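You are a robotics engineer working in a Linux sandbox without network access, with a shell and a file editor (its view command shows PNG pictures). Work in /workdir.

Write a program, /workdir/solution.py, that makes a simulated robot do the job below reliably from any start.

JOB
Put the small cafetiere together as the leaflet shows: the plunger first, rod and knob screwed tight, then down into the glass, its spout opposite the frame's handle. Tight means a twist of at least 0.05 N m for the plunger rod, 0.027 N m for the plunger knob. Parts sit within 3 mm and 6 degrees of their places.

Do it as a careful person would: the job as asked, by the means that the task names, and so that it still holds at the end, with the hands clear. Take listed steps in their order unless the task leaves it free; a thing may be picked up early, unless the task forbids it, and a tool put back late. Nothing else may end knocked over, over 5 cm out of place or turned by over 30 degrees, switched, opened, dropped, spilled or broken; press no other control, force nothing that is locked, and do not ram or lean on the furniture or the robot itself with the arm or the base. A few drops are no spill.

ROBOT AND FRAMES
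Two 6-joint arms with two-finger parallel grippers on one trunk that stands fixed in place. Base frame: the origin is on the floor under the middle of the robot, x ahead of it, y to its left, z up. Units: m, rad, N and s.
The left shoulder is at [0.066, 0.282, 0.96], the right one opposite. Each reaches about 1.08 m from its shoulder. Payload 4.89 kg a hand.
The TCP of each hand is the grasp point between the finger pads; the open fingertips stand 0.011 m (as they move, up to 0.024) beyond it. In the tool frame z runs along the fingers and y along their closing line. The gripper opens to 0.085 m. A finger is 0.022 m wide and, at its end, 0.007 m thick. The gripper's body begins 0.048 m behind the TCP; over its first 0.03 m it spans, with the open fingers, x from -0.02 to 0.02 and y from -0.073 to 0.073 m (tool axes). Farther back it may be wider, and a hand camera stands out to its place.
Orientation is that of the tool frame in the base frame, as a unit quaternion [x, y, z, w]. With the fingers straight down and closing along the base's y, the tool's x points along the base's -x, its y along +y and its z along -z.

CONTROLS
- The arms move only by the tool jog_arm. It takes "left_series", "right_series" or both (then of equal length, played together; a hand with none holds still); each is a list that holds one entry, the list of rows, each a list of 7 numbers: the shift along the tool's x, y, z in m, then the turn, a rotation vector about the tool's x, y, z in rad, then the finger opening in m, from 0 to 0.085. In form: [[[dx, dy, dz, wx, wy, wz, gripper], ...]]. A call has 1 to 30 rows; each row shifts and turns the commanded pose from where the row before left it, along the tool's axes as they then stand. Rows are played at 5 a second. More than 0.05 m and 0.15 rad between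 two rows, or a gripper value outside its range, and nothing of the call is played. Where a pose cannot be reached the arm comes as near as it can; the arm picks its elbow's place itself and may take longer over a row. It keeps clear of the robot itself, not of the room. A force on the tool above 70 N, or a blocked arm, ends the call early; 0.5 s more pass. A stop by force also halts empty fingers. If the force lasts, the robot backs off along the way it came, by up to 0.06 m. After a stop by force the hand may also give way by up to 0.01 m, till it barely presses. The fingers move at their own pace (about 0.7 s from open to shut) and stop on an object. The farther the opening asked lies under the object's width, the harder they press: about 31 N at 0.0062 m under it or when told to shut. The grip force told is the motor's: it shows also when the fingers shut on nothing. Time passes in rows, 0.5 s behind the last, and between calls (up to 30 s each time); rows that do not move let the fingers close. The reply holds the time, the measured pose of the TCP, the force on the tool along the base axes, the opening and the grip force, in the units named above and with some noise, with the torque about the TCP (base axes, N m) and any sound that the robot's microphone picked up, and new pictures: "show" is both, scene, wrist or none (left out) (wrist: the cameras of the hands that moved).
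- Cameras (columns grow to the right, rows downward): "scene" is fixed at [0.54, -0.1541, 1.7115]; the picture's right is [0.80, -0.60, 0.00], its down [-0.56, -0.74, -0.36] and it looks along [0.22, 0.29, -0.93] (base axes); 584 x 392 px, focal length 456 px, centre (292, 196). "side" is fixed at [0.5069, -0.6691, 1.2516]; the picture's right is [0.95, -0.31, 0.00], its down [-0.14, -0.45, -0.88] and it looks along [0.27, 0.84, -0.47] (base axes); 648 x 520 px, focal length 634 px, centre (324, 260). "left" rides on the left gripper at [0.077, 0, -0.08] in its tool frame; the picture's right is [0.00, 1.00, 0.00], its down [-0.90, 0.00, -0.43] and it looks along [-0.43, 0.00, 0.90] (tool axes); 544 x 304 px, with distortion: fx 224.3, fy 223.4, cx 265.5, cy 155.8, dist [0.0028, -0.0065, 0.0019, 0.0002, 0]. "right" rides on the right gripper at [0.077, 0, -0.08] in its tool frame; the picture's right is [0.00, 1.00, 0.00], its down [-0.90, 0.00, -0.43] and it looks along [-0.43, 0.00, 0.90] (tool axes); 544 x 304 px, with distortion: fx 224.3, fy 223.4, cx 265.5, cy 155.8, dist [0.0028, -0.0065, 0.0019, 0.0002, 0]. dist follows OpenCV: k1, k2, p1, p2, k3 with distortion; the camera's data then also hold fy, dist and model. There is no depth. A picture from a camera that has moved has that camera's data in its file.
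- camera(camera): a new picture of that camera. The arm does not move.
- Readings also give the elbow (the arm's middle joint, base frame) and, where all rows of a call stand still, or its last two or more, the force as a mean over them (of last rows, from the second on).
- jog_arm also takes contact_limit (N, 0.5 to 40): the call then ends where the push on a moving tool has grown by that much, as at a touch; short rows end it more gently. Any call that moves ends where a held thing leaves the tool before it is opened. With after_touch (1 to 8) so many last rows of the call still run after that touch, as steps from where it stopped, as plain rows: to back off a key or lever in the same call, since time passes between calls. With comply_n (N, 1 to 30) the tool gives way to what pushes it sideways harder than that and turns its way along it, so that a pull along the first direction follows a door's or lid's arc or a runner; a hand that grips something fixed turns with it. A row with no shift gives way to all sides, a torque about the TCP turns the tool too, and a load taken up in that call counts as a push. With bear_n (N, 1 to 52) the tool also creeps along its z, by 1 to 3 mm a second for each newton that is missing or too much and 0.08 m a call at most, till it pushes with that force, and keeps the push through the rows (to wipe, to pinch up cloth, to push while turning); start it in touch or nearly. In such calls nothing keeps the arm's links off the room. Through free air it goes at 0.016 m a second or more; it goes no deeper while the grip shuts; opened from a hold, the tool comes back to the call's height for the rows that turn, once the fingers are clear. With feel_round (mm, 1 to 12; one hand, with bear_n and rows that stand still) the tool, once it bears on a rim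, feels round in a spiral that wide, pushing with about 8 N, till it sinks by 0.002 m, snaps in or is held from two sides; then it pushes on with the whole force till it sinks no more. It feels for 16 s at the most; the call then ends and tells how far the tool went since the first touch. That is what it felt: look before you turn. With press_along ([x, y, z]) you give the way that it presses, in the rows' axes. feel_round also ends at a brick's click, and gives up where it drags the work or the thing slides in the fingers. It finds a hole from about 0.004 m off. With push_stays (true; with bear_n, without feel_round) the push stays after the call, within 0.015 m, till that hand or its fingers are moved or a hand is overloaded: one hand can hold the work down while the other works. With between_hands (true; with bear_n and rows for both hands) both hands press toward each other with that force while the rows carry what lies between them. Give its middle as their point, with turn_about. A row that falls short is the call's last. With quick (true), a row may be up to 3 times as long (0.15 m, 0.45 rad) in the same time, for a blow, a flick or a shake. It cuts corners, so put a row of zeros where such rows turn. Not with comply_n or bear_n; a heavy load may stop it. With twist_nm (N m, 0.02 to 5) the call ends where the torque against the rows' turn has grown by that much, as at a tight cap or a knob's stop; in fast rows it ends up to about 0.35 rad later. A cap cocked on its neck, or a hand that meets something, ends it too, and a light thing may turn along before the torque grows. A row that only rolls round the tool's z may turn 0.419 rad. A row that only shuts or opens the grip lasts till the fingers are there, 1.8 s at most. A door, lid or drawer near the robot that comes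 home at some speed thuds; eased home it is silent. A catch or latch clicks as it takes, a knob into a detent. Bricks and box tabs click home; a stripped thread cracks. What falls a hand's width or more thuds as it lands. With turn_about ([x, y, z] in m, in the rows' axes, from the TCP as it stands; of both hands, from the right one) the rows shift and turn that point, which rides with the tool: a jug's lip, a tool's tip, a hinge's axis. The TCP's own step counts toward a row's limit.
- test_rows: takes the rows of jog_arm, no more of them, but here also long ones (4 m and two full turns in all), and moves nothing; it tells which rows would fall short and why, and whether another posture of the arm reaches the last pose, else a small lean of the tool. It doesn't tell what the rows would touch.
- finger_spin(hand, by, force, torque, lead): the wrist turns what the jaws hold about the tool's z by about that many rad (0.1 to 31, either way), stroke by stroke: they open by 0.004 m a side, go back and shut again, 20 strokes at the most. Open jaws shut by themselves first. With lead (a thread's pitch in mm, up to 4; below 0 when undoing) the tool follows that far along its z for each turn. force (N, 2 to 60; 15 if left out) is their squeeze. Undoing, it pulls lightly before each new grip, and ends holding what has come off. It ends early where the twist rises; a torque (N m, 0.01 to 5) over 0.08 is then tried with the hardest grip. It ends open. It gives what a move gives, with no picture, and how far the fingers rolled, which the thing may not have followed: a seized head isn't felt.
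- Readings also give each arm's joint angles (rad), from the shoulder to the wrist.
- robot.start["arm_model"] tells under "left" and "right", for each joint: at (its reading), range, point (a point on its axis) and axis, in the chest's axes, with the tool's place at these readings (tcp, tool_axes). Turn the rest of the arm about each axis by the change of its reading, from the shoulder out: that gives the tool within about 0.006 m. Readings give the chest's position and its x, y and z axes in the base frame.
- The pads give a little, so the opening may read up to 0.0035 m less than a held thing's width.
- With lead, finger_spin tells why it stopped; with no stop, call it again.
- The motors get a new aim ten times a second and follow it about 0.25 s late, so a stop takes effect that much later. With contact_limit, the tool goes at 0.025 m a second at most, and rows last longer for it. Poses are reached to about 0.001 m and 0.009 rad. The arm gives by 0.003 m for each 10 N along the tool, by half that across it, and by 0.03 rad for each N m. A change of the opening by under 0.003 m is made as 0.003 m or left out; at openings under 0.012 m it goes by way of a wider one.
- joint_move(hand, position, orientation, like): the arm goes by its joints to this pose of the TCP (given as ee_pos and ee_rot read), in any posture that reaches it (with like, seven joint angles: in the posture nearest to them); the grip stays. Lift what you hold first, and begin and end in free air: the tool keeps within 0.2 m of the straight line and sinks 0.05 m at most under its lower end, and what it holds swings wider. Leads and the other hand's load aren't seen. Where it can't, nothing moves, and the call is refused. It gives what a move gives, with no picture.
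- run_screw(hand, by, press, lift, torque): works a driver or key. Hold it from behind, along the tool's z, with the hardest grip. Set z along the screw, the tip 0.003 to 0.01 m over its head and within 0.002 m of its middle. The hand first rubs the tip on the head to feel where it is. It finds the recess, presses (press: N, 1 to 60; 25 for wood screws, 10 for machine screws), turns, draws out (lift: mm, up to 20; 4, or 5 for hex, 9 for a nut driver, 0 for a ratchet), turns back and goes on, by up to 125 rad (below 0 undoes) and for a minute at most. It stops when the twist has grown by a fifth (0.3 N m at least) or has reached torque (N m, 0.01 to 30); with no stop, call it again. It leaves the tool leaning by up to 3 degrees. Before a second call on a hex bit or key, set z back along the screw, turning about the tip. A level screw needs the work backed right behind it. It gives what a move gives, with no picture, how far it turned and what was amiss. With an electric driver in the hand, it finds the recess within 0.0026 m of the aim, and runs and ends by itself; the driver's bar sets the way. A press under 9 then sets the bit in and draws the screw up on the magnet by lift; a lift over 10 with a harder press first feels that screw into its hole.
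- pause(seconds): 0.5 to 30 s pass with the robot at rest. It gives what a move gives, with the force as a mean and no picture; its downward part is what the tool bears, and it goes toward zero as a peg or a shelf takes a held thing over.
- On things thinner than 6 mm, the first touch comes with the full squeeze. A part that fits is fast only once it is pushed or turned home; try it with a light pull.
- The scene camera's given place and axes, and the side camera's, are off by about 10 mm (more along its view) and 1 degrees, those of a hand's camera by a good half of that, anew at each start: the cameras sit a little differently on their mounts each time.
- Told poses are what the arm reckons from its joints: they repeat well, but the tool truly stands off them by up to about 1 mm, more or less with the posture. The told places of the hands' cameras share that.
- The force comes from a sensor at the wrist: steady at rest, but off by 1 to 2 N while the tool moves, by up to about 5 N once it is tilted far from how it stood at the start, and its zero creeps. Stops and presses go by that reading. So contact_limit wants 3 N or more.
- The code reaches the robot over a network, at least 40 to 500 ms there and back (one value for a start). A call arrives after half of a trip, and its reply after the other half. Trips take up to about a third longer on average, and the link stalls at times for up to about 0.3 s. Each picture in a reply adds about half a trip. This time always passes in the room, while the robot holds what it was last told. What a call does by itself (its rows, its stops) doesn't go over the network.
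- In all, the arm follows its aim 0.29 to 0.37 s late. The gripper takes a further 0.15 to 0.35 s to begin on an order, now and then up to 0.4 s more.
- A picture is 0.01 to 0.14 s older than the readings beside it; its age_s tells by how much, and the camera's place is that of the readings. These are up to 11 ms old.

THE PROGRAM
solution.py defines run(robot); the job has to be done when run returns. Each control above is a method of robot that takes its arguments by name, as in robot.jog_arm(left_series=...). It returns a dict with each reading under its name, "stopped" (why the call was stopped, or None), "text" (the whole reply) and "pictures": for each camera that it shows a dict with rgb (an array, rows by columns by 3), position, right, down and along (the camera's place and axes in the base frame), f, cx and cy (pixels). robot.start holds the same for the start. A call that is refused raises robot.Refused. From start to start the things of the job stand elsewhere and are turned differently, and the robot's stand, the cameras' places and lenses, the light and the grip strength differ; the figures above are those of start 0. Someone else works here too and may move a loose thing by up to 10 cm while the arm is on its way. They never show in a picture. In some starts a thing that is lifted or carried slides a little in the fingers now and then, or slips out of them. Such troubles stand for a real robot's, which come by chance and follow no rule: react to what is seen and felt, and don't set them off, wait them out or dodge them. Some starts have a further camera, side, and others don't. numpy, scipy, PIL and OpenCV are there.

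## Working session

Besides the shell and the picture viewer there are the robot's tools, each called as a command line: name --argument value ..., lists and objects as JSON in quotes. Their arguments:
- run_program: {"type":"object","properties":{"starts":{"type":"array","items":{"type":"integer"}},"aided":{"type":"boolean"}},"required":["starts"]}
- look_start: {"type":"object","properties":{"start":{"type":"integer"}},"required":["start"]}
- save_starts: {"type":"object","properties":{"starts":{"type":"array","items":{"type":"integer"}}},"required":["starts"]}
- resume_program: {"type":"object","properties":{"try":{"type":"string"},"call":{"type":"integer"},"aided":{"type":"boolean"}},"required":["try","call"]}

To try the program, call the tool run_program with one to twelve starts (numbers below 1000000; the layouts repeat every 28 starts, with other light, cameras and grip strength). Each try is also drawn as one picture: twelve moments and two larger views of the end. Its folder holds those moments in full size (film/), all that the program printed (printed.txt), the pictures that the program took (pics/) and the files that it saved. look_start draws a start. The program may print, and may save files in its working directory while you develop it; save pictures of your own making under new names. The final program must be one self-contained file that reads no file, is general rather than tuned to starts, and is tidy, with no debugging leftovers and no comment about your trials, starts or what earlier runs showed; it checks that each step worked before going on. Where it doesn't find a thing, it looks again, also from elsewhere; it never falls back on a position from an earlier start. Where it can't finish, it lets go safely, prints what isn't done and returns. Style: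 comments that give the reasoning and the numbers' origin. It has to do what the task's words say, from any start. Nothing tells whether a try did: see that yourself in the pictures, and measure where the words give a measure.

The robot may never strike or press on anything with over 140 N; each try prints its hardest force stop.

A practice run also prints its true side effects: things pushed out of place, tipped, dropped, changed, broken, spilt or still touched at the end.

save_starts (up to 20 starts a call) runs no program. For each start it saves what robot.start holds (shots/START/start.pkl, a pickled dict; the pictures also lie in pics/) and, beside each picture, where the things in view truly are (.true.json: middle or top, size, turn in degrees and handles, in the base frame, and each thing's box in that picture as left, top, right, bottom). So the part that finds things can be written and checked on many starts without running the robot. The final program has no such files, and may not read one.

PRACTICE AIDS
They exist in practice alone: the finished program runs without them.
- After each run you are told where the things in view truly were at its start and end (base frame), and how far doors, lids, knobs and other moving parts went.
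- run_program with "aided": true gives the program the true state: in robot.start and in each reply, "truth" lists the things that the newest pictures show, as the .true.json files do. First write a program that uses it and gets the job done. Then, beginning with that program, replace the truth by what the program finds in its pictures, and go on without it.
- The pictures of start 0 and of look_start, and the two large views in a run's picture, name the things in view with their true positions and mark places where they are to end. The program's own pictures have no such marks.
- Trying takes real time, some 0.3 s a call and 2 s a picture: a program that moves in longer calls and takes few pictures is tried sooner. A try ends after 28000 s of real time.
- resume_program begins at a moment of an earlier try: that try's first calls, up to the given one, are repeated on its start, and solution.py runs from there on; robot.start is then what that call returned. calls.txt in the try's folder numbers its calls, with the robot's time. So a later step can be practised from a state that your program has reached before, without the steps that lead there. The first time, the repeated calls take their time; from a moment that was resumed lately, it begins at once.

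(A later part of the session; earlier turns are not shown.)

```bash
cd /workdir && cat src/c_scene.py
```

```text
# ---------------------------------------------------------------- the bench

CELL = 0.0025
GRID = np.stack(np.meshgrid(np.arange(0.45, 1.2, CELL), np.arange(-0.6, 0.85, CELL), [0.0], indexing="ij"), -1)[:, :, 0]
AHEAD = (GRID[..., 0] > 0.62) & (GRID[..., 0] < 1.0) & (np.abs(GRID[..., 1] - 0.1) < 0.45)   # surely bench


def on_grid(image, points):
    """Values of a map of the bench under points in the room."""
    cells = np.round((points[..., :2] - GRID[0, 0, :2]) / CELL).astype(int).clip(0, np.array(image.shape) - 1)
    return image[cells[..., 0], cells[..., 1]]


def distance_to(mask):
    """For each cell the distance to the mask; inside it the depth, as a negative number."""
    return CELL * (ndimage.distance_transform_edt(~mask) - ndimage.distance_transform_edt(mask))


def largest(mask):
    labels, count = ndimage.label(mask)
    return labels == 1 + np.argmax(np.bincount(labels.ravel(), minlength=count + 2)[1:])


def tint(view, points):
    """Brightness, warmth (red over blue) and green at these points, as logarithms relative to the
    bench in the same picture: that takes out each camera's exposure and colour cast."""
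    basis = np.array([[1 / 3, 1, -0.5], [1 / 3, 0, 1], [1 / 3, -1, -0.5]])
    if view.bench is None:
        bench = view.colours((GRID + UP * TABLE)[AHEAD][::23])
        bench = bench if np.isfinite(bench).any() else view.rgb.reshape(-1, 3)
        view.bench = np.nanmedian(np.log(bench + 8) @ basis, axis=0)
    return np.log(view.colours(points) + 8) @ basis - view.bench


class Survey:
    """Several views of the bench, laid onto level planes: what lies at a plane's height
    falls on the same spot in all of them, and everything else is smeared out."""

    def __init__(self, views):
        self.views = views
        self.field = functools.lru_cache(maxsize=None)(self.edge_field)

    def edge_field(self, z):
        """Per cell a complex number: the edge's strength, and twice the angle of its normal."""
        total = seen = 0
        for view in self.views:
            pixels = view.project(GRID + UP * z)
            gx, gy, slope, free = (view.sample(a, pixels) for a in (view.gx, view.gy, view.slope, view.free))
            rate = (np.gradient(pixels, axis=0) + 1j * np.gradient(pixels, axis=1)).astype(np.complex64)
            angle = ((gx * rate[..., :1] + gy * rate[..., 1:]) ** 2).sum(axis=-1)
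            clear = np.maximum(slope - 1.5 * view.noise, 0)
            total = total + free * clear / (clear + 1.5 * view.noise) * angle / (np.abs(angle) + 1e-9)
            seen = seen + free
        return total / np.maximum(seen, 2)

    def rings(self, shape, foot):
        """Per cell: how well the shape's widest circles show there, its foot at this height."""
        x, y = CELL * np.mgrid[-18:19, -18:19]
        ring = np.exp(-((np.hypot(x, y) - shape.radius) / CELL) ** 2)
        kernel = ring / ring.sum() * np.exp(2j * np.arctan2(y, x))
        heights = foot + shape.profile[shape.profile[:, 0] == shape.radius, 1]
        field = np.mean([self.field(round(z / 0.005) * 0.005) for z in heights], axis=0)
        return sum(cv2.filter2D(part(field), -1, part(kernel)) for part in (np.real, np.imag))

    def front_edge(self):
        """Where the bench begins: the x of the longest straight edge that runs across in front."""
        rows, columns = np.arange(10, 140)[:, None], np.arange(100, 400)       # x to 0.8, y from -0.35 to 0.4
        edges = self.field(TABLE).real
        score = [edges[rows + np.round(slant * (columns - 250)).astype(int), columns].mean(axis=1)
                 for slant in np.linspace(-0.06, 0.06, 25)]
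        return GRID[rows[np.max(score, axis=0).argmax(), 0], 0, 0]


def surface(thing, views):
    """How the thing's top looks: brightness, warmth and green (see tint), and how strongly
    the colour changes four times round the axis, as the cross plate's spokes make it do."""
    shape, a = thing.shape, np.linspace(0, 2 * np.pi, 48, endpoint=False)
    r = shape.radius * np.linspace(0.4, 0.75, 4)[:, None]
    upper = shape.profile[len(shape.profile) - 1 - shape.profile[::-1, 0].argmax():][::-1]
    points = thing.world(np.stack([r * np.cos(a), r * np.sin(a), np.interp(r, *upper.T) + 0 * a], -1))
    looks, power = [], 0
    for view in views:
        colours = tint(view, points)
        if np.isfinite(colours).all():
            looks.append(np.median(colours, axis=(0, 1)))
            # Squared, the waves of real spokes add up over the views, light or dark; those of highlights do not.
            waves = np.fft.rfft(colours.mean(axis=0), axis=0)[2:] ** 2
            power = power + waves.sum(axis=1) / (np.abs(waves).sum() + 1e-9)
    return (*np.median(looks, axis=0), np.abs(power[[2, 6]]).sum() / np.abs(power).sum()) if looks else None


def mark(thing, views):
    """The bearing of the frame's black handle, or of the glass's red scale, which runs down
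    from its spout; and how much darker or redder than the rest of the circle it is."""
    if thing.name == FRAME:
        line, channel, most = [(50, 82), (58, 82), (66, 81), (74, 74), (76, 62), (75, 50), (74, 38)], 0, 1.0
    else:
        line, channel, most = [(34.3, z) for z in range(44, 110, 6)], 2, 0.15
    (r, z), a = np.array(line).T[..., None] / 1000, np.radians(np.arange(360))
    points = thing.world(np.stack([r * np.cos(a), r * np.sin(a), z + 0 * a], -1))
    total = count = 1e-9
    for view in views:
        signs = -tint(view, points)[..., channel]
        # A view counts by how far apart it shows neighbouring bearings, across the mark.
        pixels = view.project(points)
        along, round_it = unit(np.gradient(pixels, axis=0) + 1e-9), np.roll(pixels, 1, axis=1) - pixels
        weights = np.abs(along[..., 0] * round_it[..., 1] - along[..., 1] * round_it[..., 0]) * np.isfinite(signs)
        if weights.any():
            total = total + (weights * np.nan_to_num(signs - np.nanmedian(signs)).clip(-most, most)).sum(axis=0)
            count = count + weights.sum(axis=0)
    round_it = total / (count + 0.2 * np.mean(count)) + np.zeros(360)
    round_it = ndimage.gaussian_filter1d(round_it - np.median(round_it), 2, mode="wrap")
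    peak, near = round_it.argmax(), np.arange(-15, 16)
    weights = np.maximum(round_it[(peak + near) % 360] - 0.55 * round_it[peak], 1e-9)
    return np.radians(peak + near @ weights / weights.sum()), round_it[peak] / most


def with_handle(frame, views):
    """Fit the frame with its handle, both where that was thought to be and where it looks darkest."""
    bearings = [mark(frame, views)[0], *([frame.bearing] if frame.handled else [])]
    fits = [locate(frame.facing(b + d), views, 0.003) for b in bearings for d in (-0.06, 0, 0.06)]
    return max(fits, key=lambda t: t.support)


def under_lid(glass, view):
    """The view, less what the lid and the knob on this glass hide."""
    skin = glass.shape.skin()
    return view.without(glass.world(skin[skin[:, 2] >= LID])) if glass.shape is FILLED else view


def in_front(view, thing, bearing):
    """Is the camera close in front of this side of the thing? From farther round than
    35 degrees, the glass's scale merges with its silhouette and seems to lie elsewhere."""
    ahead, beside = (turn(-UP * bearing) @ (view.eye - thing.foot))[:2]
    return 0.07 < ahead < 0.16 and abs(beside) < 0.7 * ahead


def spout_bearing(glass, view):
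    """The spout's bearing, if the view has it in front. A shift of 0.6 mm would pass for
    a degree, so the glass is fitted in this very view, which cancels the camera's error."""
    glass = fit(glass, [view])
    bearing, clear = mark(glass, [under_lid(glass, view)])
    return bearing if clear > 0.3 and in_front(view, glass, bearing) else None


def handle_bearing(frame, glass, view):
    """The bearing of the handle round the glass that stands in the frame, if the view shows it clearly."""
    glass = fit(glass, [view])
    frame, views = frame.moved(level(glass.foot, TABLE)), [under_lid(glass, view)]
    freedom = np.diag([0.0005, 0.0005, 0, 0, 0, 0.1])          # the glass has little play in there
    frame = max((fit(frame.facing(frame.bearing + d), views, freedom) for d in (-0.06, 0, 0.06)), key=lambda t: t.support)
    darkest, clear = mark(frame, views)
    return frame.bearing if clear > 0.45 and abs(wrap(darkest - frame.bearing)) < 0.15 else None


def likeness(thing, views):
    """0 to 1: does what lies there look like this part? Outlines alone cannot tell the
    discs apart, nor the two lids. Each limit lies midway between the looks it parts."""
    if thing.shape is not SHAPES[thing.name]:
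        margin = 9.0                       # what has been put together is told by its outline
    elif thing.name in (GLASS, FRAME):
        margin = (mark(thing, views)[1] - (0.4 if thing.name == FRAME else 0.12)) / 0.04
    elif (look := surface(thing, views)) is None:
        margin = -1.0
    else:
        bright, _, green, four = look
        dark, gold, cross = (-0.4 - bright) / 0.08, (green - 0.12) / 0.03, (four - 0.28) / 0.04
        margin = {CROSS: min(cross, -gold, -dark), FINE: gold, COARSE: dark, SPIRAL: -max(dark, gold, cross),
                  STRAINER: dark, DOME: -max(dark, gold, cross), KNOB: dark - 1}.get(thing.name, 9)
    return float(1 / (1 + np.exp(-np.clip(margin, -9, 9))))


class Bench:
    """What stands where: the job's parts, the rack, the side wall, and whatever else is not bare bench."""

    def __init__(self):
        self.things, self.pegs = {}, []
        self.front = self.wall = self.bare = self.rack = self.strange = None

    def chart(self, survey):
        """Map the bare bench, its edges and the wooden rack."""
        plain, wood, seen = (np.zeros(GRID.shape[:2]) for _ in range(3))
        for view in survey.views:
            bright, warm, _ = np.moveaxis(tint(view, GRID + UP * TABLE), -1, 0)
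            slope = view.sample(cv2.blur(view.slope, (3, 3)), view.project(GRID + UP * TABLE))
            plain += (np.abs(warm) < 0.14) & (bright > -0.7) & (bright < 0.35) & (slope < 3 * view.noise + 1)
            bright, warm, _ = np.moveaxis(tint(view, GRID + UP * BOARD), -1, 0)
            wood += (warm > 0.42) & (bright > -0.2)
            seen += np.isfinite(warm)
        self.front = survey.front_edge()
        on_bench = GRID[..., 0] > self.front
        # A shadow or a tall thing covers a spot in some views only, so two plain sightings prove it bare.
        self.bare = largest(ndimage.binary_opening((plain >= np.clip(seen / 2, 1, 2)) & on_bench, iterations=2))
        self.wall = np.percentile([GRID[0, row.nonzero()[0][-1], 1] for row in self.bare if row.any()], 75)
        board = largest(ndimage.binary_closing((wood > 0.5 * seen) & on_bench, iterations=2)
                        & ndimage.binary_dilation(AHEAD, iterations=30))
        corners = cv2.boxPoints(cv2.minAreaRect(cv2.findNonZero(board.astype(np.uint8))))
        self.rack = distance_to(cv2.fillConvexPoly(np.zeros(board.shape, np.uint8), corners.round().astype(np.int32), 1) > 0)

    def rest(self, name, points):
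        """The height of this part's foot where it rests level at these places."""
        on_rack = {FINE: PEGS, COARSE: PEGS, SPIRAL: PEGS, ROD: TABLE + 0.004}.get(name, BOARD)
        return np.where(on_grid(self.rack, points) < 0, on_rack, TABLE)

    def place(self, thing, views, spread):
        """Fit a part that rests near this place. One that lies across the rack's edge may lean on it."""
        guesses = [thing]
        edge = on_grid(self.rack, thing.foot)
        if thing.name in LEANERS and thing.shape is SHAPES[thing.name] and -0.01 < edge < thing.shape.radius + 0.005:
            a = np.linspace(0, 2 * np.pi, 24, endpoint=False)
            round_it = np.c_[np.cos(a), np.sin(a), 0 * a]
            away = unit(on_grid(self.rack, thing.foot + 0.01 * round_it) @ round_it)
            guesses += [thing.moved(level(thing.foot, TABLE + thing.shape.radius * np.sin(lean)), unit(UP + away * np.tan(lean)))
                        for lean in (0.1, 0.25, 0.4)]
        fits = [locate(g, views, spread) for g in guesses]
        return max(fits, key=lambda t: t.support - 0.03 * (t.axis[2] < 1 - 1e-6))

    def find(self, name, shape, survey, others, near=None, lift=0.0):
        """The part, fitted at the likeliest of the places where its circles show; None if none will do.
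        near is where it was last seen, lift how far over the bench it stands."""
        rest = self.rest(name, GRID) + lift
        score = sum((rest == z) * survey.rings(shape, z) for z in np.unique(rest))
        if name in LEANERS:
            beside = (self.rack > 0) & (self.rack < shape.radius)
            score = np.maximum(score, 1.5 * beside * survey.rings(shape, (TABLE + BOARD) / 2))
        # Parts lie on the rack or amid bare bench, which rules out the leaflets' drawings of them.
        score *= (self.rack < 0) | ((distance_to(self.bare) < 0.05) & (GRID[..., 0] > self.front))
        score *= (self.rack < 0) | (name != ROD)
        if near is not None:
            score *= np.hypot(*(GRID - near).T[:2]).T < 0.15
        for other in others:
            score *= np.hypot(*(GRID - other.foot).T[:2]).T > max(other.shape.radius, shape.radius)
        peaks = np.argwhere((score == ndimage.maximum_filter(score, 13)) & (score > 0.02))
        best, most = None, 0.2
        for cell in sorted(map(tuple, peaks), key=lambda cell: -score[cell])[:8]:
            thing = self.place(Thing(name, level(GRID[cell], rest[cell]), shape=shape), survey.views, 0.006)
            merit = thing.support * likeness(thing, survey.views)
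            if merit > most:
                best, most = thing, merit
        return best

    def columns(self, ignore=()):
        return [c for name, thing in self.things.items() if name not in ignore for c in thing.columns()] + self.pegs

    def mark_strange(self):
        """All that covers the bench and is no part of the job is strange, and is kept clear of."""
        known = self.rack < 0.02
        for x, y, radius, top in self.columns():
            known |= np.hypot(GRID[..., 0] - x, GRID[..., 1] - y) < radius + 0.025 + 0.3 * (top - TABLE)
        strange = ~self.bare & ~known & (GRID[..., 0] > self.front + 0.03)
        self.strange = distance_to(ndimage.binary_opening(strange, iterations=3))

    def clearance(self, points, ignore=()):
        """How far the nearest obstacle is from each point. Heights are known better
        than places, so the room above a thing counts double, that above the rack threefold."""
        z = points[:, 2]
        strange = on_grid(self.strange, points)
        # A strange thing is taken to be 0.05 high at its edge and to rise twice as fast as it
        # widens, up to 0.28: that covers the mill's parts and the leaning leaflets.
        room = np.maximum(strange, (z - TABLE - np.minimum(0.05 - 2 * np.minimum(strange, 0), 0.28)) / 2)
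        room = np.minimum(room, self.wall - points[:, 1])
        room = np.minimum(room, np.maximum(on_grid(self.rack, points), 3 * (z - BOARD)))
        room = np.minimum(room, np.where(z < TABLE, z - TABLE, np.inf))
        for x, y, radius, top in self.columns(ignore):
            room = np.minimum(room, np.maximum(np.hypot(points[:, 0] - x, points[:, 1] - y) - radius, 2 * (z - top)))
        return room
```

```bash
cd /workdir && cat src/d_arm.py src/e_plan.py
```

```text
# ---------------------------------------------------------------- the arms

DOWN = np.diag([-1.0, 1.0, -1.0])      # fingers straight down, the camera on the robot's side
ROLL = 2.9                             # the wrist rolls 3.05 either way; this much is used
STRETCH = 0.803                        # upper arm and forearm span 0.817; this keeps the elbow bent


class Pose:
    """Where a hand's TCP is and how its tool axes lie."""

    def __init__(self, tcp, tool):
        self.tcp, self.tool = np.array(tcp, float), tool

    def shifted(self, shift):
        return Pose(self.tcp + shift, self.tool)

    def swung(self, pivot, angle):
        """Turned about the vertical through the pivot; clockwise from above is negative."""
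        swing = turn(UP * angle)
        return Pose(pivot + swing @ (self.tcp - pivot), swing @ self.tool)

    def world(self, points):
        return self.tcp + points @ self.tool.T


def tool_axes(heading, pitch=0.0, bank=0.0):
    """Fingers down, then pitched forward, away from the camera's side, then turned to the heading."""
    return turn(UP * heading) @ turn([bank, -pitch, 0]) @ DOWN


@functools.lru_cache(maxsize=None)
def gripper_points(opening):
    """Points on the hand's surface, close enough together that the rod cannot slip between them."""
    points = []
    for block in gripper_blocks(opening):
        for axis in range(3):
            spacing = 0.008 if block[..., 2].min() > -0.02 else 0.013
            count = 2 + int(np.linalg.norm(np.diff(block[tuple(slice(None, None, n - 1) for n in block.shape[:3])],
                                                   axis=axis), axis=-1).max() / spacing)
            block = np.linspace(*np.moveaxis(block, axis, 0), count, axis=axis)
        outer = np.ones(block.shape[:3], bool)
        outer[1:-1, 1:-1, 1:-1] = False
        points.append(block[outer])
    return np.vstack(points)


class Hold:
    """How a part sits in a hand: its foot and its axis in the tool frame, and how far it could slide down
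    there. Once it is gripped, also the opening on it, the opening that frees it, and the hand's pose then."""

    def __init__(self, thing, foot, axis, slack):
        self.thing, self.foot, self.axis, self.slack = thing, foot, unit(axis), slack
        self.width = self.wide = self.origin = None

    def pose(self, foot, heading, axis=UP):
        """The hand's pose that has the part at this place."""
        tool = tipped(axis) @ turn(UP * heading) @ tipped(DOWN @ self.axis).T @ DOWN
        return Pose(foot - tool @ self.foot, tool)

    def part(self, pose):
        return self.thing.moved(pose.world(self.foot), pose.tool @ self.axis)

    def skin(self):
        """The part's surface in the tool frame, both as it was gripped and slid down."""
        points = self.foot + self.thing.shape.skin() @ (DOWN @ tipped(DOWN @ self.axis)).T
        return np.vstack([points, points - self.slack * self.axis])


class Arm:
    """One arm: its reach, the pose it was last told, and its readings."""

    def __init__(self, robot, name):
        self.robot, self.name, self.side = robot, name, 1 if name == "left" else -1
        self.base = np.add(robot.start["chest position"], robot.start["arm_model"][name]["point"][0])
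        self.read(robot.start)
        self.told, self.gap, self.hold = self.pose, min(self.opening, 0.085), None
        picture = robot.start["pictures"][name]
        self.eye = (picture["position"] - self.pose.tcp) @ self.pose.tool
        self.eye_axes = self.pose.tool.T @ np.array([picture[k] for k in ("right", "down", "along")]).T
        self.mount = np.zeros(6)

    def read(self, reply):
        key = self.name + "_"
        self.pose = Pose(reply[key + "ee_pos"], Rotation.from_quat(reply[key + "ee_rot"]).as_matrix())
        self.force, self.opening = np.array(reply[key + "contact_force"]), reply[key + "opening"]

    def view(self, reply=None):
        """A picture of this hand's camera; a still row brings the readings that go with it."""
        reply = reply or self.robot.jog_arm(**{self.name + "_series": [self.rows([self.gap])]}, show="wrist")
        self.read(reply)
        self.picture = reply["pictures"][self.name]
        return self.preview()

    def preview(self):
        """The last picture as if taken now: it tells what a picture would hide."""
        view = View(self.picture, self)
        if self.hold:
            view.hide(self.pose.world(self.hold.skin()))
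        return view

    def posture(self, pose):
        """Inverse kinematics with the link lengths of arm_model. Gives whether the pose is within
        reach, the arm's bearing, the wrist's roll and the middles of wrist and forearm."""
        wrist = pose.tcp - 0.242 * pose.tool[:, 2]
        span = max(apart(wrist, self.base), 0.2)
        bearing = np.arctan2(*(wrist - self.base)[1::-1]) + self.side * np.arcsin(0.1333 / span)
        across = np.array([-np.sin(bearing), np.cos(bearing), 0])
        hinge = np.cross(pose.tool[:, 2], across)
        bend, hinge = np.linalg.norm(hinge), unit(hinge)      # bend 0: the wrist is singular
        roll = np.arctan2(np.cross(-hinge, pose.tool[:, 0]) @ pose.tool[:, 2], -hinge @ pose.tool[:, 0])
        inner = wrist - 0.1 * hinge
        end = inner + self.side * 0.1333 * across
        reached = 0.3 < np.linalg.norm(end - self.base) < STRETCH and abs(roll) < ROLL + 0.03 and bend > 0.55
        links = [wrist + 0.08 * pose.tool[:, 2], wrist, inner, (inner + end) / 2, end, end + 0.1 * unit(self.base - end)]
        return reached, bearing, roll, np.array(links)

    def reaches(self, *poses):
        return all(self.posture(pose)[0] for pose in poses)

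    def upright(self, tcp, roll):
        """The pose with the fingers straight down and the wrist at this roll."""
        return Pose(tcp, tool_axes(self.posture(Pose(tcp, DOWN))[1] - roll))

    def height(self, pose):
        """The height of the held part's foot at this pose."""
        return self.hold.part(pose).foot[2]

    def line(self, start, end, speed=0.045, pivot=np.zeros(3)):
        """The poses of the rows from start to end. Heading and lean change evenly, so a held part stays
        upright, and the heading goes the way round that the wrist's roll allows. The pivot, a point
        of the tool frame, moves straight."""
        ends = []
        for pose in (start, end):
            lean = tipped(-pose.tool[:, 2])
            heading = rotvec(lean.T @ pose.tool @ DOWN)[2]
            bank, pitch, _ = turn(-UP * heading) @ rotvec(lean) * (1, -1, 1)
            _, bearing, roll, _ = self.posture(pose)
            ends.append(np.array([*pose.world(pivot), bearing - roll + wrap(heading - bearing + roll), pitch, bank]))
        change = ends[1] - ends[0]
        angle = np.hypot(change[3] * (1 + 0.1 * np.abs(ends[0][4:]).sum()), np.abs(change[4:]).sum())
        count = 1 + int(max(np.linalg.norm(change[:3]) / speed, angle / 0.135))   # rows end at 0.05 m, 0.15 rad
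        poses = [Pose(p[:3], tool_axes(*p[3:])) for p in np.linspace(*ends, count + 1)[1:]]
        return [pose.shifted(-pose.tool @ pivot) for pose in poses]

    @staticmethod
    def rolls(start, angle):
        """This pose of an upright hand, and the rows that roll it from there; such a row may turn 0.419."""
        return [start.swung(start.tcp, a) for a in np.linspace(0, angle, 2 + int(abs(angle) / 0.41))]

    def rows(self, steps):
        """Rows for a list of poses and finger openings. Each row starts where the rounded
        rows before it really lead, so the rounding never adds up."""
        rows = []
        for step in steps:
            shift = spin = np.zeros(3)
            if isinstance(step, Pose):
                shift = np.round((step.tcp - self.told.tcp) @ self.told.tool, 4)
                spin = np.round(rotvec(self.told.tool.T @ step.tool), 3)
                if abs(spin[2]) > 0.15:                    # a long row may only roll
                    shift, spin = np.zeros(3), spin * UP
                self.told = Pose(self.told.world(shift), self.told.tool @ turn(spin))
            else:
                self.gap = step
            rows.append([float(v) for v in (*shift, *spin, self.gap)])
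        return rows

    def play(self, steps, **options):
        """Go through the steps. Returns why the robot stopped early, or None."""
        for first in range(0, len(steps), 30):
            reply = self.robot.jog_arm(**{self.name + "_series": [self.rows(steps[first:first + 30])]}, **options)
            self.read(reply)
            if reply["stopped"]:
                self.told = self.pose          # after a stop the robot holds the pose it got to
                return reply["stopped"]
        return None

    def go(self, *goals, **way):
        """Move through free air and come to rest; a goal is a pose or a finger opening.
        A still row at each goal keeps the lagging arm from cutting the corner."""
        steps, last = [], self.told
        for goal in goals:
            steps += self.line(last, goal, **way) + [goal] if isinstance(goal, Pose) else [goal]
            last = goal if isinstance(goal, Pose) else last
        stopped = self.play(steps)
        # The robot's own aim is never told, so rows are reckoned on from where the hand has come to rest.
        self.told = self.pose
        if stopped or np.linalg.norm(self.pose.tcp - last.tcp) > 0.012:
            raise Trouble(f"the {self.name} hand did not get where it was sent ({stopped})")

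    def settle(self, goal):
        """Go there, and take out the error that the readings then show, also at the far end of a held part."""
        self.go(goal, speed=0.02)
        tip = self.hold.foot if self.hold else np.zeros(3)
        if np.linalg.norm(goal.world(tip) - self.pose.world(tip)) > 0.0003:
            self.go(goal)

    def lower(self, depth, speed=0.0015, limit=3.5):
        """Go down by this much, or until something is touched; tells whether. The stop takes 0.3 s,
        and the arm gives 1 mm for about 2 N, so each mm of a row adds about 3 N to the limit."""
        return self.play(self.line(self.told, self.told.shifted(-UP * depth), speed), contact_limit=limit) is not None

    def press(self, force, zero):
        """Bear down with this force; zero is the sensor's reading in free air. Arm and pads
        give 1 mm for 2 to 4 N, so steps of 1 mm for each 3.5 N missing do not overshoot."""
        for _ in range(5):
            missing = force - (self.force[2] - zero)
            if missing < 0.8:
                break
            self.play([self.told.shifted(-UP * min(missing / 3500, 0.003)), self.gap, self.gap])

    def ease(self):
        """The pose that takes the push off again."""
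        return Pose(level(self.told.tcp, self.pose.tcp[2]), self.told.tool)

    def swing(self, pivot, angle, step, **options):
        """Turn clockwise about the vertical through the pivot; tells whether the twist stopped it."""
        count = int(np.ceil(angle / step))
        spin = np.round(-angle / count * UP @ self.told.tool, 3)
        reply = self.robot.jog_arm(**{self.name + "_series": [[[0.0, 0.0, 0.0, *map(float, spin), self.gap]] * count]},
                                   turn_about=[float(v) for v in (pivot - self.told.tcp) @ self.told.tool], **options)
        self.read(reply)
        swing = turn(self.told.tool @ spin * count)
        self.told = self.pose if reply["stopped"] else Pose(pivot + swing @ (self.told.tcp - pivot), swing @ self.told.tool)
        return bool(reply["stopped"])


# ---------------------------------------------------------------- grips and ways

class Grip:
    """How a part is taken (mm). low: the fingers' lowest corner over its foot. width: what the
    opening then reads. wide: the opening on the way there. pitches: the leans of the hand that
    may be used, best first. deep: how far up the pads it lies, where not at their very end."""

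    def __init__(self, low, width, wide, pitches, deep=0):
        self.low, self.width, self.wide, self.deep = np.array([low, width, wide, deep]) / 1000
        self.pitches = pitches
        self.shut = max(self.width - 0.007, 0.0) if self.width > 0.03 else 0.0   # 6.2 mm under: full force

    def hold(self, thing, pitch):
        axis = UP @ tool_axes(0, pitch)
        # A pitched pad is lowest at one corner, so the part goes near that corner.
        corner = 0.0 if self.deep else 0.011 * np.sign(pitch)
        touch = np.array([np.clip(0.03 * pitch, -0.007, 0.007) * (not self.deep), 0, fingertip(self.width) - self.deep])
        low = max(self.low, TABLE + 0.0006 - thing.foot[2]) + (touch[0] - corner) * axis[0]
        return Hold(thing, touch - low * axis, axis, min(thing.shape.height - self.low, 0.03))


LEANS = (0, -0.3, 0.3, -0.55, 0.55, -0.75, 0.75, -0.95, 0.9)     # a pitched hand reaches farther
DISC = Grip(-4, 58.8, 69, (0, -0.2, 0.2, -0.4, 0.4, 0.6))
GRIPS = {
    FINE: DISC, COARSE: DISC, SPIRAL: DISC,
    ROD: Grip(102, 6, 30, (0, 0.18, -0.18, 0.35, -0.35, 0.55)),
    # With a pitch of 0.55 the rod passes the palm, and the lid can be led all the way down.
    STRAINER: Grip(17.5, 18.7, 40, (0.55, 0.7, *LEANS[:4], *LEANS[-2:])),
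    DOME: Grip(15.5, 22.3, 42, (0.55, 0.7, *LEANS[:4], *LEANS[-2:])),
    KNOB: Grip(3, 24, 42, LEANS),
    # From above the pads would meet the lid; from the side they take the glass under it and over the frame.
    GLASS: Grip(103, 67, 85, (0.95, 1.15), deep=13),
    FRAME: Grip(76, 75, 85, LEANS),
}
# Grips on the standing plunger. The rod's thin shaft slips in the pads at 0.05 N m, its socket holds 0.08.
SOCKET = Grip(23, 12.7, 28, (0.68, 0.6))
BY_SHAFT = Grip(120, 6, 30, LEANS)
BY_KNOB = Grip(161, 24, 42, LEANS)
HEADINGS = np.radians(np.arange(0, 360, 15))


class Planner:
    """Chooses hands, grips and ways that are within reach and clear of everything."""

    def __init__(self, arms, bench):
        self.arms, self.bench = arms, bench
        self.tried = []                    # the grips (part, arm, heading) of this step; a retry prefers others

    def room(self, arm, pose, opening, ignore=(), load=None):
        """The least clearance of hand, arm and load at this pose; below zero where out of reach."""
        reached, _, _, links = arm.posture(pose)
        if not reached:
            return -1.0
        hand = gripper_points(round(opening, 3))
        # The hand's body and its camera are known only to about 6 mm; the arm's links are 0.1 thick.
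        points = pose.world(hand) - UP * 0.006 * (hand[:, 2:] < -0.04)
        if load:
            points = np.vstack([points, pose.world(load.skin())])
        return min(self.bench.clearance(points, ignore).min(), self.bench.clearance(links - 0.03 * UP).min() - 0.05)

    def above(self, pose, height, load=None):
        """The pose, raised until hand and load are over this height."""
        points = np.vstack([gripper_points(0.03), *([load.skin()] if load else [])])
        return pose.shifted(UP * max(height - pose.world(points)[:, 2].min(), 0))

    def aloft(self, pose, load=None):
        """The pose, raised over every part, so that it is safe even if one has been moved."""
        tops = [t.top for name, t in self.bench.things.items() if not load or name != load.thing.name]
        return self.above(pose, max(tops) + 0.015, load)

    def costs(self, arm, hold, grip, place, ignore, swing=0.0, load=None):
        """For each heading, how awkward it is to have the part at this place (inf: impossible).
        swing is how far the hand must be able to turn clockwise from there."""
        costs = np.full(len(HEADINGS), np.inf)
        for i, heading in enumerate(HEADINGS):
            pose = hold.pose(place.foot, heading, place.axis)
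            if arm.reaches(self.aloft(pose, load).shifted(0.005 * UP)):
                room = self.room(arm, pose, grip.wide, ignore)
                if room > 0.004:
                    costs[i] = 0.03 / min(room, 0.03) + 0.1 * abs(arm.posture(pose)[2])
        turns = int(np.ceil(swing / HEADINGS[1]))
        return np.max([np.roll(costs, k) for k in range(turns + 1)], axis=0)

    def transfer(self, thing, grip, target, onto=None, swing=0.0):
        """The best arm, hold and two headings to take the thing and bring it to the target.
        If the target has a bearing, the thing is turned as near to it as the arm allows. None if there are none."""
        best, least = None, np.inf
        for arm, (rank, pitch) in itertools.product(self.arms, enumerate(grip.pitches)):
            if 0.5 * rank + 2 > least:
                continue
            hold = grip.hold(thing, pitch)
            take = self.costs(arm, hold, grip, thing, [thing.name], swing if target is thing else 0, hold)
            put = take if target is thing else self.costs(arm, hold, grip, target, [thing.name, onto], swing, hold)
            change = HEADINGS - HEADINGS[:, None]
            if target is not thing and target.bearing is not None:
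                miss = np.maximum(np.abs(wrap(thing.bearing + change - target.bearing)) - HEADINGS[1] / 2, 0)
                extra = 6 * (miss > 0) + 2 * miss
                put = np.max([put, np.roll(put, 1), np.roll(put, -1)], axis=0)     # room to trim the heading
                if apart(thing.foot, target.foot) < 0.01:          # turned on the spot, through all the headings between
                    for (i, j), angle in np.ndenumerate(wrap(change)):
                        between = np.linspace(0, angle, len(HEADINGS)) / HEADINGS[1]
                        extra[i, j] += take[(i + between.round().astype(int)) % len(HEADINGS)].max()
            else:
                extra = 0.1 * np.abs(wrap(change))
            if thing.bearing is not None:      # no finger is to come within 30 degrees of the handle, better none of the spout
                take = np.where(np.abs(np.sin(HEADINGS - thing.bearing)) > 0.87, take + (np.inf if thing.handled else 4), take)
            for name, used, heading in self.tried:
                take = take + (name == thing.name and used is arm) * (np.abs(wrap(HEADINGS - heading)) < 0.5)
            total = take[:, None] + put + extra + 0.5 * rank + 0.5 * apart(arm.told.tcp, thing.foot)
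            for i, j in zip(*np.unravel_index(np.argsort(total, axis=None)[:40], total.shape)):
                ends = hold.pose(thing.foot, HEADINGS[i], thing.axis), hold.pose(target.foot, HEADINGS[j], target.axis)
                if total[i, j] < least and self.way(arm, *ends, hold) and self.way(arm, arm.told, ends[0]):
                    best, least = (arm, hold, HEADINGS[i], HEADINGS[j]), total[i, j]
        return best

    def way(self, arm, start, goal, load=None):
        """Poses that lead the hand straight up, across over all the parts, and down to the goal; None if none do."""
        first, last = self.aloft(start, load), self.aloft(goal, load)
        while not arm.reaches(first) and first.tcp[2] > start.tcp[2]:
            first = first.shifted(-0.005 * UP)
        ignore = [load.thing.name] if load else []
        for back in (0, 0.1, 0.2):         # nearer to the robot there is room to turn the hand
            drawn = [p.shifted(back * unit(level(arm.base - p.tcp, 0)) + 0.01 * UP) for p in (first, last) if back]
            way = [first, *drawn, last]
            if all(self.room(arm, pose, max(arm.gap, 0.04), ignore, load) > 0.004
                   for a, b in zip(way, way[1:]) for pose in arm.line(a, b)):
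                return [*way, goal]
        return None

    def route(self, arm, goal):
        """The way from where the hand is, less the poses that would not move it."""
        if not (way := self.way(arm, arm.told, goal, arm.hold)):
            raise Trouble(f"the {arm.name} hand has no clear way")
        return [pose for pose, before in zip(way, [arm.told, *way])
                if np.linalg.norm(pose.tcp - before.tcp) + np.abs(pose.tool - before.tool).sum() > 1e-3]

    def viewpoint(self, arm, pose, thing):
        """The pose near this one, and as high, from which the camera sees most of the thing."""
        view = arm.preview()
        seen = thing.moved(view.tcp + view.tool @ ((thing.foot - pose.tcp) @ pose.tool), view.tool @ (thing.axis @ pose.tool))
        ahead = unit(np.cross(pose.tool[:, 1], UP))
        shifts = [a * ahead + b * np.cross(UP, ahead) for a in np.arange(-0.21, 0.061, 0.03) for b in (0, -0.05, 0.05, -0.1, 0.1)]
        shares = np.array([view.share(seen, view.tool @ (shift @ pose.tool)) for shift in shifts])
        merits = shares + 0.5 * (shares > 0.4) - 3 * np.linalg.norm(shifts, axis=1)
        ignore = [arm.hold.thing.name] if arm.hold else []
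        for i in np.argsort(merits)[::-1]:
            spot = pose.shifted(shifts[i])
            passes = spot, self.aloft(spot, arm.hold), pose.shifted(shifts[i] / 2)
            if all(self.room(arm, p, arm.gap, ignore, arm.hold) > 0.012 for p in passes) and self.way(arm, arm.told, spot, arm.hold):
                return spot
        return pose

    def free_spots(self, thing):
        """Up to ten places for the thing, 0.035 apart, with room all round and within reach; the best first."""
        spots = GRID[::4, ::4].reshape(-1, 3) + UP * TABLE
        spots = np.vstack([level(thing.foot, TABLE), spots[(spots[:, 0] < 0.95) & (np.abs(spots[:, 1]) < 0.5)]])
        size = 0.085 if thing.name == FRAME else max(thing.shape.radius, 0.03)
        near, far = np.sort([np.hypot(*(spots - arm.base).T[:2]) for arm in self.arms], axis=0)
        low, high = (self.bench.clearance(spots + UP * z, [thing.name]) for z in (0.001, 0.07))
        inside = spots[:, 0] - self.bench.front
        # An upright hand reaches 0.87 from its shoulder's axis at the knob's height, a pitched one 0.97.
        merit = np.minimum(low - size, 0.04) + 0.5 * np.minimum(high, 0.13) + 0.5 * np.minimum(inside, 0.1) - (near > 0.86)
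        if thing.name == CROSS:                # both hands work on it, and leaving it where it is saves a move
            merit -= 0.5 * np.maximum(far - 0.86, 0) + (far > 0.96)
            merit[0] += 0.025 * (thing.foot[2] < TABLE + 0.001)
        else:
            merit -= 0.5 * np.linalg.norm(spots - spots[0], axis=1)
        merit[np.minimum(low, inside - 0.005) < size + 0.018] = -np.inf
        best = []
        while len(best) < 10 and np.isfinite(merit.max()):
            best.append(spots[merit.argmax()])
            merit[np.linalg.norm(spots - best[-1], axis=1) < 0.035] = -np.inf
        return best
```

```bash
cd /workdir && sed -n 1,300p src/f_job.py
```

```text
# ---------------------------------------------------------------- the job

# Survey stops: the left hand, the right hand, the opening. The pads hide another part of the picture at each.
SURVEY = [((0.70, 0.35), (0.70, -0.02), 0.085), ((0.70, 0.15), (0.70, -0.25), 0.06),
          ((0.85, 0.15), (0.85, -0.25), 0.02), ((0.85, 0.35), (0.81, -0.02), 0.04)]
# Offsets (mm) to try when a part lands on its post instead of over it; the holes have about 1 mm of play.
PECKS = [(0, 0)] + [(r * np.cos(a), r * np.sin(a)) for r, n in ((1.1, 6), (2.2, 10)) for a in 2 * np.pi * np.arange(n) / n]
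FOUND = 0.28                   # a part's outline gets a support of 0.35 and more, bare bench and clutter under 0.25
THREAD = 46.0                  # both threads are 5 mm long at a pitch of 0.8 mm: 39 rad, and up to a turn to catch
TIGHT = 0.06                   # N m: over both the rod's 0.05 and the knob's 0.027
SWING = 0.75                   # the turn for tightening: the twist builds up within 0.3 rad


class Job:
    def __init__(self, robot):
        self.robot = robot
        self.arms = [Arm(robot, "left"), Arm(robot, "right")]
        self.bench = Bench()
        self.planner = Planner(self.arms, self.bench)
        self.fitted = []                   # the parts that are in their places; the cross plate stands for the plunger
        self.unsure = None                 # the part that is on its way there, but has not been seen there
        self.turned = {ROD: 0.0, KNOB: 0.0}
        self.fresh = False                 # whether the present step began with a survey

    @property
    def things(self):
        return self.bench.things

    @property
    def framed(self):
        return GLASS in self.fitted

    def shape(self, name):
        """A part's shape with all that has been put on it or into it."""
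        if name == CROSS:
            return built([part for part in self.fitted if part in SEATS])
        return FILLED if name == GLASS and CROSS in self.fitted else SHAPES[name]

    def grip(self, name):
        """How to carry a part as it now is."""
        if name != CROSS:
            return GRIPS[name]
        if ROD in self.fitted:
            return BY_KNOB if KNOB in self.fitted else BY_SHAFT
        return Grip(1000 * SEATS[[FINE, COARSE, SPIRAL, ROD][len(self.fitted)]] + 3, 5, 22, LEANS)      # by the stud

    # ------------------------------------------------------------ looking

    def tour(self, nudge):
        """Pictures of the whole bench from both hands, which go round it side by side."""
        views = [[], []]
        for *spots, gap in SURVEY:
            goals = [Pose([x + nudge, y - nudge, 1.0], DOWN) for x, y in spots]
            lines = [arm.line(arm.told, goal) for arm, goal in zip(self.arms, goals)]
            count = max(5, *map(len, lines)) + 2
            for first in range(0, count, 30):
                series = {}
                for arm, line in zip(self.arms, lines):
                    arm.gap = gap
                    series[arm.name + "_series"] = [arm.rows((line + line[-1:] * count)[first:min(first + 30, count)])]
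                reply = self.robot.jog_arm(**series, show="wrist")
            for arm, own in zip(self.arms, views):
                own.append(arm.view(reply))
                arm.told = arm.pose if reply["stopped"] else arm.told
        return views

    def find(self, survey):
        """All that stands on the bench by itself, and the names of the parts that were not found."""
        # The plainest parts are looked for first, which leaves fewer places for the faint ones.
        names = [n for n in (FINE, COARSE, FRAME, KNOB, STRAINER, CROSS, SPIRAL, ROD, DOME)
                 if n not in self.fitted and not (n == FRAME and self.framed)] + [GLASS]
        found = {}
        for name in sorted(names, key=lambda n: self.shape(n) is SHAPES[n]):
            near = None if self.shape(name) is SHAPES[name] else self.things[name].foot
            if thing := self.bench.find(name, self.shape(name), survey, found.values(), near, FRAME_FLOOR * self.framed):
                found[name] = thing
        return found, [name for name in names if name not in found]

    def survey(self):
        """Find every part that is still loose; look again from other places while one is missing."""
        for arm in self.arms if self.things else ():
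            self.park(arm)
        for nudge in (0, -0.04, -0.08):
            left, right = self.tour(nudge)
            if self.bench.bare is None:
                calibrate(left), calibrate(right)
            survey = Survey(left + right)
            self.bench.chart(survey)
            found, missing = self.find(survey)
            if missing and self.unsure:        # then that part may be in its place after all
                self.fitted.append(self.unsure)
                found, others = self.find(survey)
                if others or not self.sits(self.unsure, found, survey.views):
                    self.fitted.pop()
                else:
                    missing = []
            self.note('survey', missing, *[f'{n[:9]}{n[10:11]}{self.err(t)}{t.support:.2f}' for n, t in found.items()])  #DEV
            if not missing:
                self.adopt(found, survey.views)
                return
        raise Trouble("cannot find the " + ", the ".join(missing))

    def adopt(self, found, views):
        """Go on with the parts as a survey found them. A glass that has not moved keeps its
        bearing: that was measured from nearer, or before the plunger hid half of the scale."""
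        glass = found[GLASS]
        if self.framed or self.things and apart(glass.foot, self.things[GLASS].foot) < 0.01:
            glass.bearing = self.things[GLASS].bearing
        else:
            glass.bearing = mark(glass, [under_lid(glass, view) for view in views])[0]
        found[FRAME] = self.things[FRAME].moved(level(glass.foot, TABLE)) if self.framed else with_handle(found[FRAME], views)
        self.bench.things, self.unsure, self.fresh = found, None, True
        self.bench.mark_strange()
        self.bearings()  #DEV

    def measure(self, name, views, spread):
        """Fit a part anew in these views."""
        before, view = self.things[name], views[0]
        thing = locate(before, views, spread)
        shift = apart(thing.foot, before.foot)
        self.note('look', name, 'moved', ((thing.foot - before.foot) * 1e3).round(1), 'sup', round(thing.support, 2), 'share', round(views[0].outline(thing)[3], 2), 'err', self.err(thing))  #DEV
        # From a hand on its side a rim's distance cannot be told, only whether the part is still there.
        flat = name in (GLASS, FRAME) and view.tool[2, 2] > -0.7
        if flat and view.outline(before)[3] < 0.3:
            return
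        # A faint outline will do right where the part was.
        if thing.support < FOUND * (0.5 if flat or shift < 0.004 else 1) or flat and shift > 0.012:
            raise Trouble(f"the {name} is not where it was")
        if not flat:
            self.things[name] = thing

    def look(self, arm, name, spread):
        """Measure a part from where the hand is. Returns the view."""
        view = arm.view()
        if arm.hold:
            self.check_hold(arm)
        self.measure(name, [view], spread)
        return view

    def face(self, name, angle=0.0):
        """A view of the glass or the frame, this far round from its spout or handle, or as near as the arm reaches."""
        foot, side = self.things[name].foot, turn(UP * (self.things[name].bearing + angle))
        arm, other = sorted(self.arms, key=lambda a: apart(a.base, foot))
        self.park(other)
        for out in (0.04, 0.01, -0.03):
            spot = foot + out * side[:, 0]
            spot += max(apart(spot, arm.base) - 0.85, 0) * unit(level(arm.base - spot, 0))
            roll = arm.posture(Pose(spot, side @ tool_axes(np.pi)))[2]
            pose = self.planner.aloft(arm.upright(spot, np.clip(roll, -ROLL, ROLL)))
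            if self.planner.room(arm, pose, arm.gap) > 0.012 and self.planner.way(arm, arm.told, pose):
                arm.go(*self.planner.route(arm, pose))
                break
        return arm.view()

    def refine(self, name, bearing):
        """Take in a new bearing of spout or handle. Old and new are good to about 1 degree each, so
        where they agree the middle is best; a difference of over 4 degrees is a real turn."""
        change = wrap(bearing - self.things[name].bearing)
        self.things[name].bearing += change * (1 if abs(change) > 0.07 else 0.5)
        self.note('   refine', name, round(np.degrees(bearing) % 360, 1), round(np.degrees(change), 1))  #DEV

    def spout_miss(self):
        """How far the glass has yet to turn. Where the arm cannot get in front of the
        spout, its last bearing stands, with the turns that the glass has had since."""
        for angle in (0, 1, -1, 2, -2, 3):
            view = self.face(GLASS, angle)
            self.measure(GLASS, [view], 0.02)
            glass = self.things[GLASS]
            if (bearing := spout_bearing(glass, view)) is not None:
                self.refine(GLASS, bearing)
            if bearing is not None or angle == 0 and not in_front(view, glass, glass.bearing):
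                break
        if self.framed:
            self.things[FRAME].foot = level(glass.foot, TABLE)
            if (bearing := handle_bearing(self.things[FRAME], glass, self.face(FRAME))) is not None:
                self.refine(FRAME, bearing)
        self.bearings()  #DEV
        return wrap(self.things[FRAME].bearing + np.pi - glass.bearing)

    def look_round(self, view, name):
        """Someone may have moved one of the part's neighbours, perhaps into the hand's way."""
        for other in self.things.values():
            held = any(arm.hold and arm.hold.thing.name == other.name for arm in self.arms)
            if not held and 0.02 < apart(other.foot, self.things[name].foot) < 0.25 and view.outline(other)[3] > 0.7:
                support = locate(other, [view], 0.006).support
                self.note('      neighbour', other.name, round(view.outline(other)[3], 2), round(support, 2))  #DEV
                if support < 0.6 * FOUND:
                    raise Trouble(f"the {other.name} is not where it was")

    def sits(self, name, things, views):
        """Does this part show in its place?"""
        if name == GLASS:
            return apart(things[GLASS].foot, self.things[FRAME].foot) < 0.01
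        part = Thing(DOME, things[GLASS].foot + LID * UP) if name == CROSS else Thing(name, things[CROSS].foot + SEATS[name] * UP)
        self.note('   sits', name, round(locate(part, views, 0.003).support, 2))  #DEV
        return locate(part, views, 0.003).support > FOUND

    def check_hold(self, arm):
        """Is the part still in the fingers?"""
        if arm.opening < arm.hold.width - 0.002:
            name, arm.hold = arm.hold.thing.name, None
            raise Trouble(f"the {name} slipped out of the fingers")
        self.inhand(arm)  #DEV

    # ------------------------------------------------------------ moving

    def park(self, arm):
        """Out of the other hand's way, and away from the bench."""
        rest = Pose([0.43, 0.33 if arm.side > 0 else -0.46, 1.08], DOWN)       # a wall stands on the left
        if np.linalg.norm(arm.told.tcp - rest.tcp) > 0.02:
            arm.go(*self.planner.route(arm, rest))

    def visit(self, arm, name, pose_at):
        """Bring the hand close over a part, looking at it first from aloft, then from near.
        pose_at gives the hand's working pose for the part as it was last seen."""
        self.park(next(other for other in self.arms if other is not arm))
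        thing = self.things[name]
        arm.go(*self.planner.route(arm, self.planner.viewpoint(arm, self.planner.aloft(pose_at(thing), arm.hold), thing)))
        view = self.look(arm, name, 0.02)
        if not self.fresh:
            self.look_round(view, name)
        thing = self.things[name]
        near = self.planner.viewpoint(arm, self.planner.above(pose_at(thing), thing.top + 0.015, arm.hold), thing)
        arm.go(Pose(level(near.tcp, max(near.tcp[2], arm.told.tcp[2])), near.tool), near)
        self.look(arm, name, 0.003)
        pose = pose_at(self.things[name])
        arm.settle(Pose(level(pose.tcp, arm.told.tcp[2]), pose.tool))
        return self.things[name]

    def grasp(self, arm, hold, heading, grip):
        """Look at the part, go down round it and shut the fingers. Returns the force sensor's zero there."""
        name, arm.gap = hold.thing.name, grip.wide
        self.planner.tried.append((name, arm, heading))
        thing = hold.thing = self.visit(arm, name, lambda t: hold.pose(t.foot, heading, t.axis))
        pose = hold.pose(thing.foot, heading, thing.axis)
        if arm.lower(arm.told.tcp[2] - pose.tcp[2] - 0.002, speed=0.005, limit=7):
            raise Trouble(f"the fingers met something on their way down to the {name}")
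        arm.told = arm.pose
        arm.go(pose)
        zero = arm.force[2]
        arm.go(grip.shut)
        hold.width, hold.origin, hold.wide = arm.opening, arm.told, grip.wide
        if abs(hold.width - grip.width) > 0.0035:
            arm.go(grip.wide)
            raise Trouble(f"the fingers shut to {hold.width:.4f} m at the {name}, which is {grip.width:.4f} m wide")
        return zero

    def lift(self, move, grip):
        """Pick a part up as planned."""
        arm, hold, here, _ = move
        self.note('take', hold.thing.name, arm.name, 'pitch', round(np.arcsin(-hold.axis[0]), 2), np.degrees(move[2:]).round())  #DEV
        self.grasp(arm, hold, here, grip)
        arm.hold = hold
        self.held(arm)  #DEV
        arm.go(arm.told.shifted(0.02 * UP), speed=0.01)
        if abs(hold.thing.foot[2] - PEGS) < 0.002:
            self.bench.pegs.append((*hold.thing.foot[:2], 0.006, PEGS + 0.015))

    def shift(self, name, spots):
        """Carry a part to the first of these spots on the bench that a hand can bring it to; tells whether."""
        thing, grip = self.things[name], self.grip(name)
        for spot in spots:
            if apart(spot, thing.foot) < 0.02 and thing.foot[2] < TABLE + 0.001:
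                return True
            if move := self.planner.transfer(thing, grip, Thing(name, spot)):
                self.note('shift', name, spot)  #DEV
                arm, hold, here, there = move
                self.lift(move, grip)
                self.put_down(arm, hold.pose(spot, there))
                self.things[name] = Thing(name, spot, UP, thing.bearing and thing.bearing + there - here, thing.shape)
                self.draw_back(arm, name)
                return True
        return False

    def helps(self, name, spot, wish):
        """Would the wished move be possible if this part stood at that spot?"""
        thing = self.things[name]
        self.things[name] = thing.moved(spot, UP)
        move, self.things[name] = wish(), thing
        return move is not None

    def plan(self, name, grip, onto, height=0.0, swing=0.0):
        """Plan the move that brings a part to this height over the foot of another; onto itself, just a grip.
        Where it is hemmed in at either end, one of the parts there is first shifted to make room."""
        def wish():
            part, base = self.things[name], self.things[onto]
            target = Thing(name, base.foot + height * UP, bearing=base.bearing + np.pi if base.handled else None)
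            return self.planner.transfer(part, grip, part if name == onto else target, onto, swing)

        def distance(other):
            return min(apart(self.things[other].foot, self.things[end].foot) for end in (name, onto)) + 0.1 * (other == FRAME)

        move = wish()
        for other in sorted(set(self.things) - {FINE, COARSE, SPIRAL, ROD}, key=distance):      # those belong on the rack
            if not move and not self.framed and distance(other) < 0.4:
                spots = self.planner.free_spots(self.things[other])
                if self.shift(other, (spot for spot in spots if self.helps(other, spot, wish))):
                    move = wish()
```

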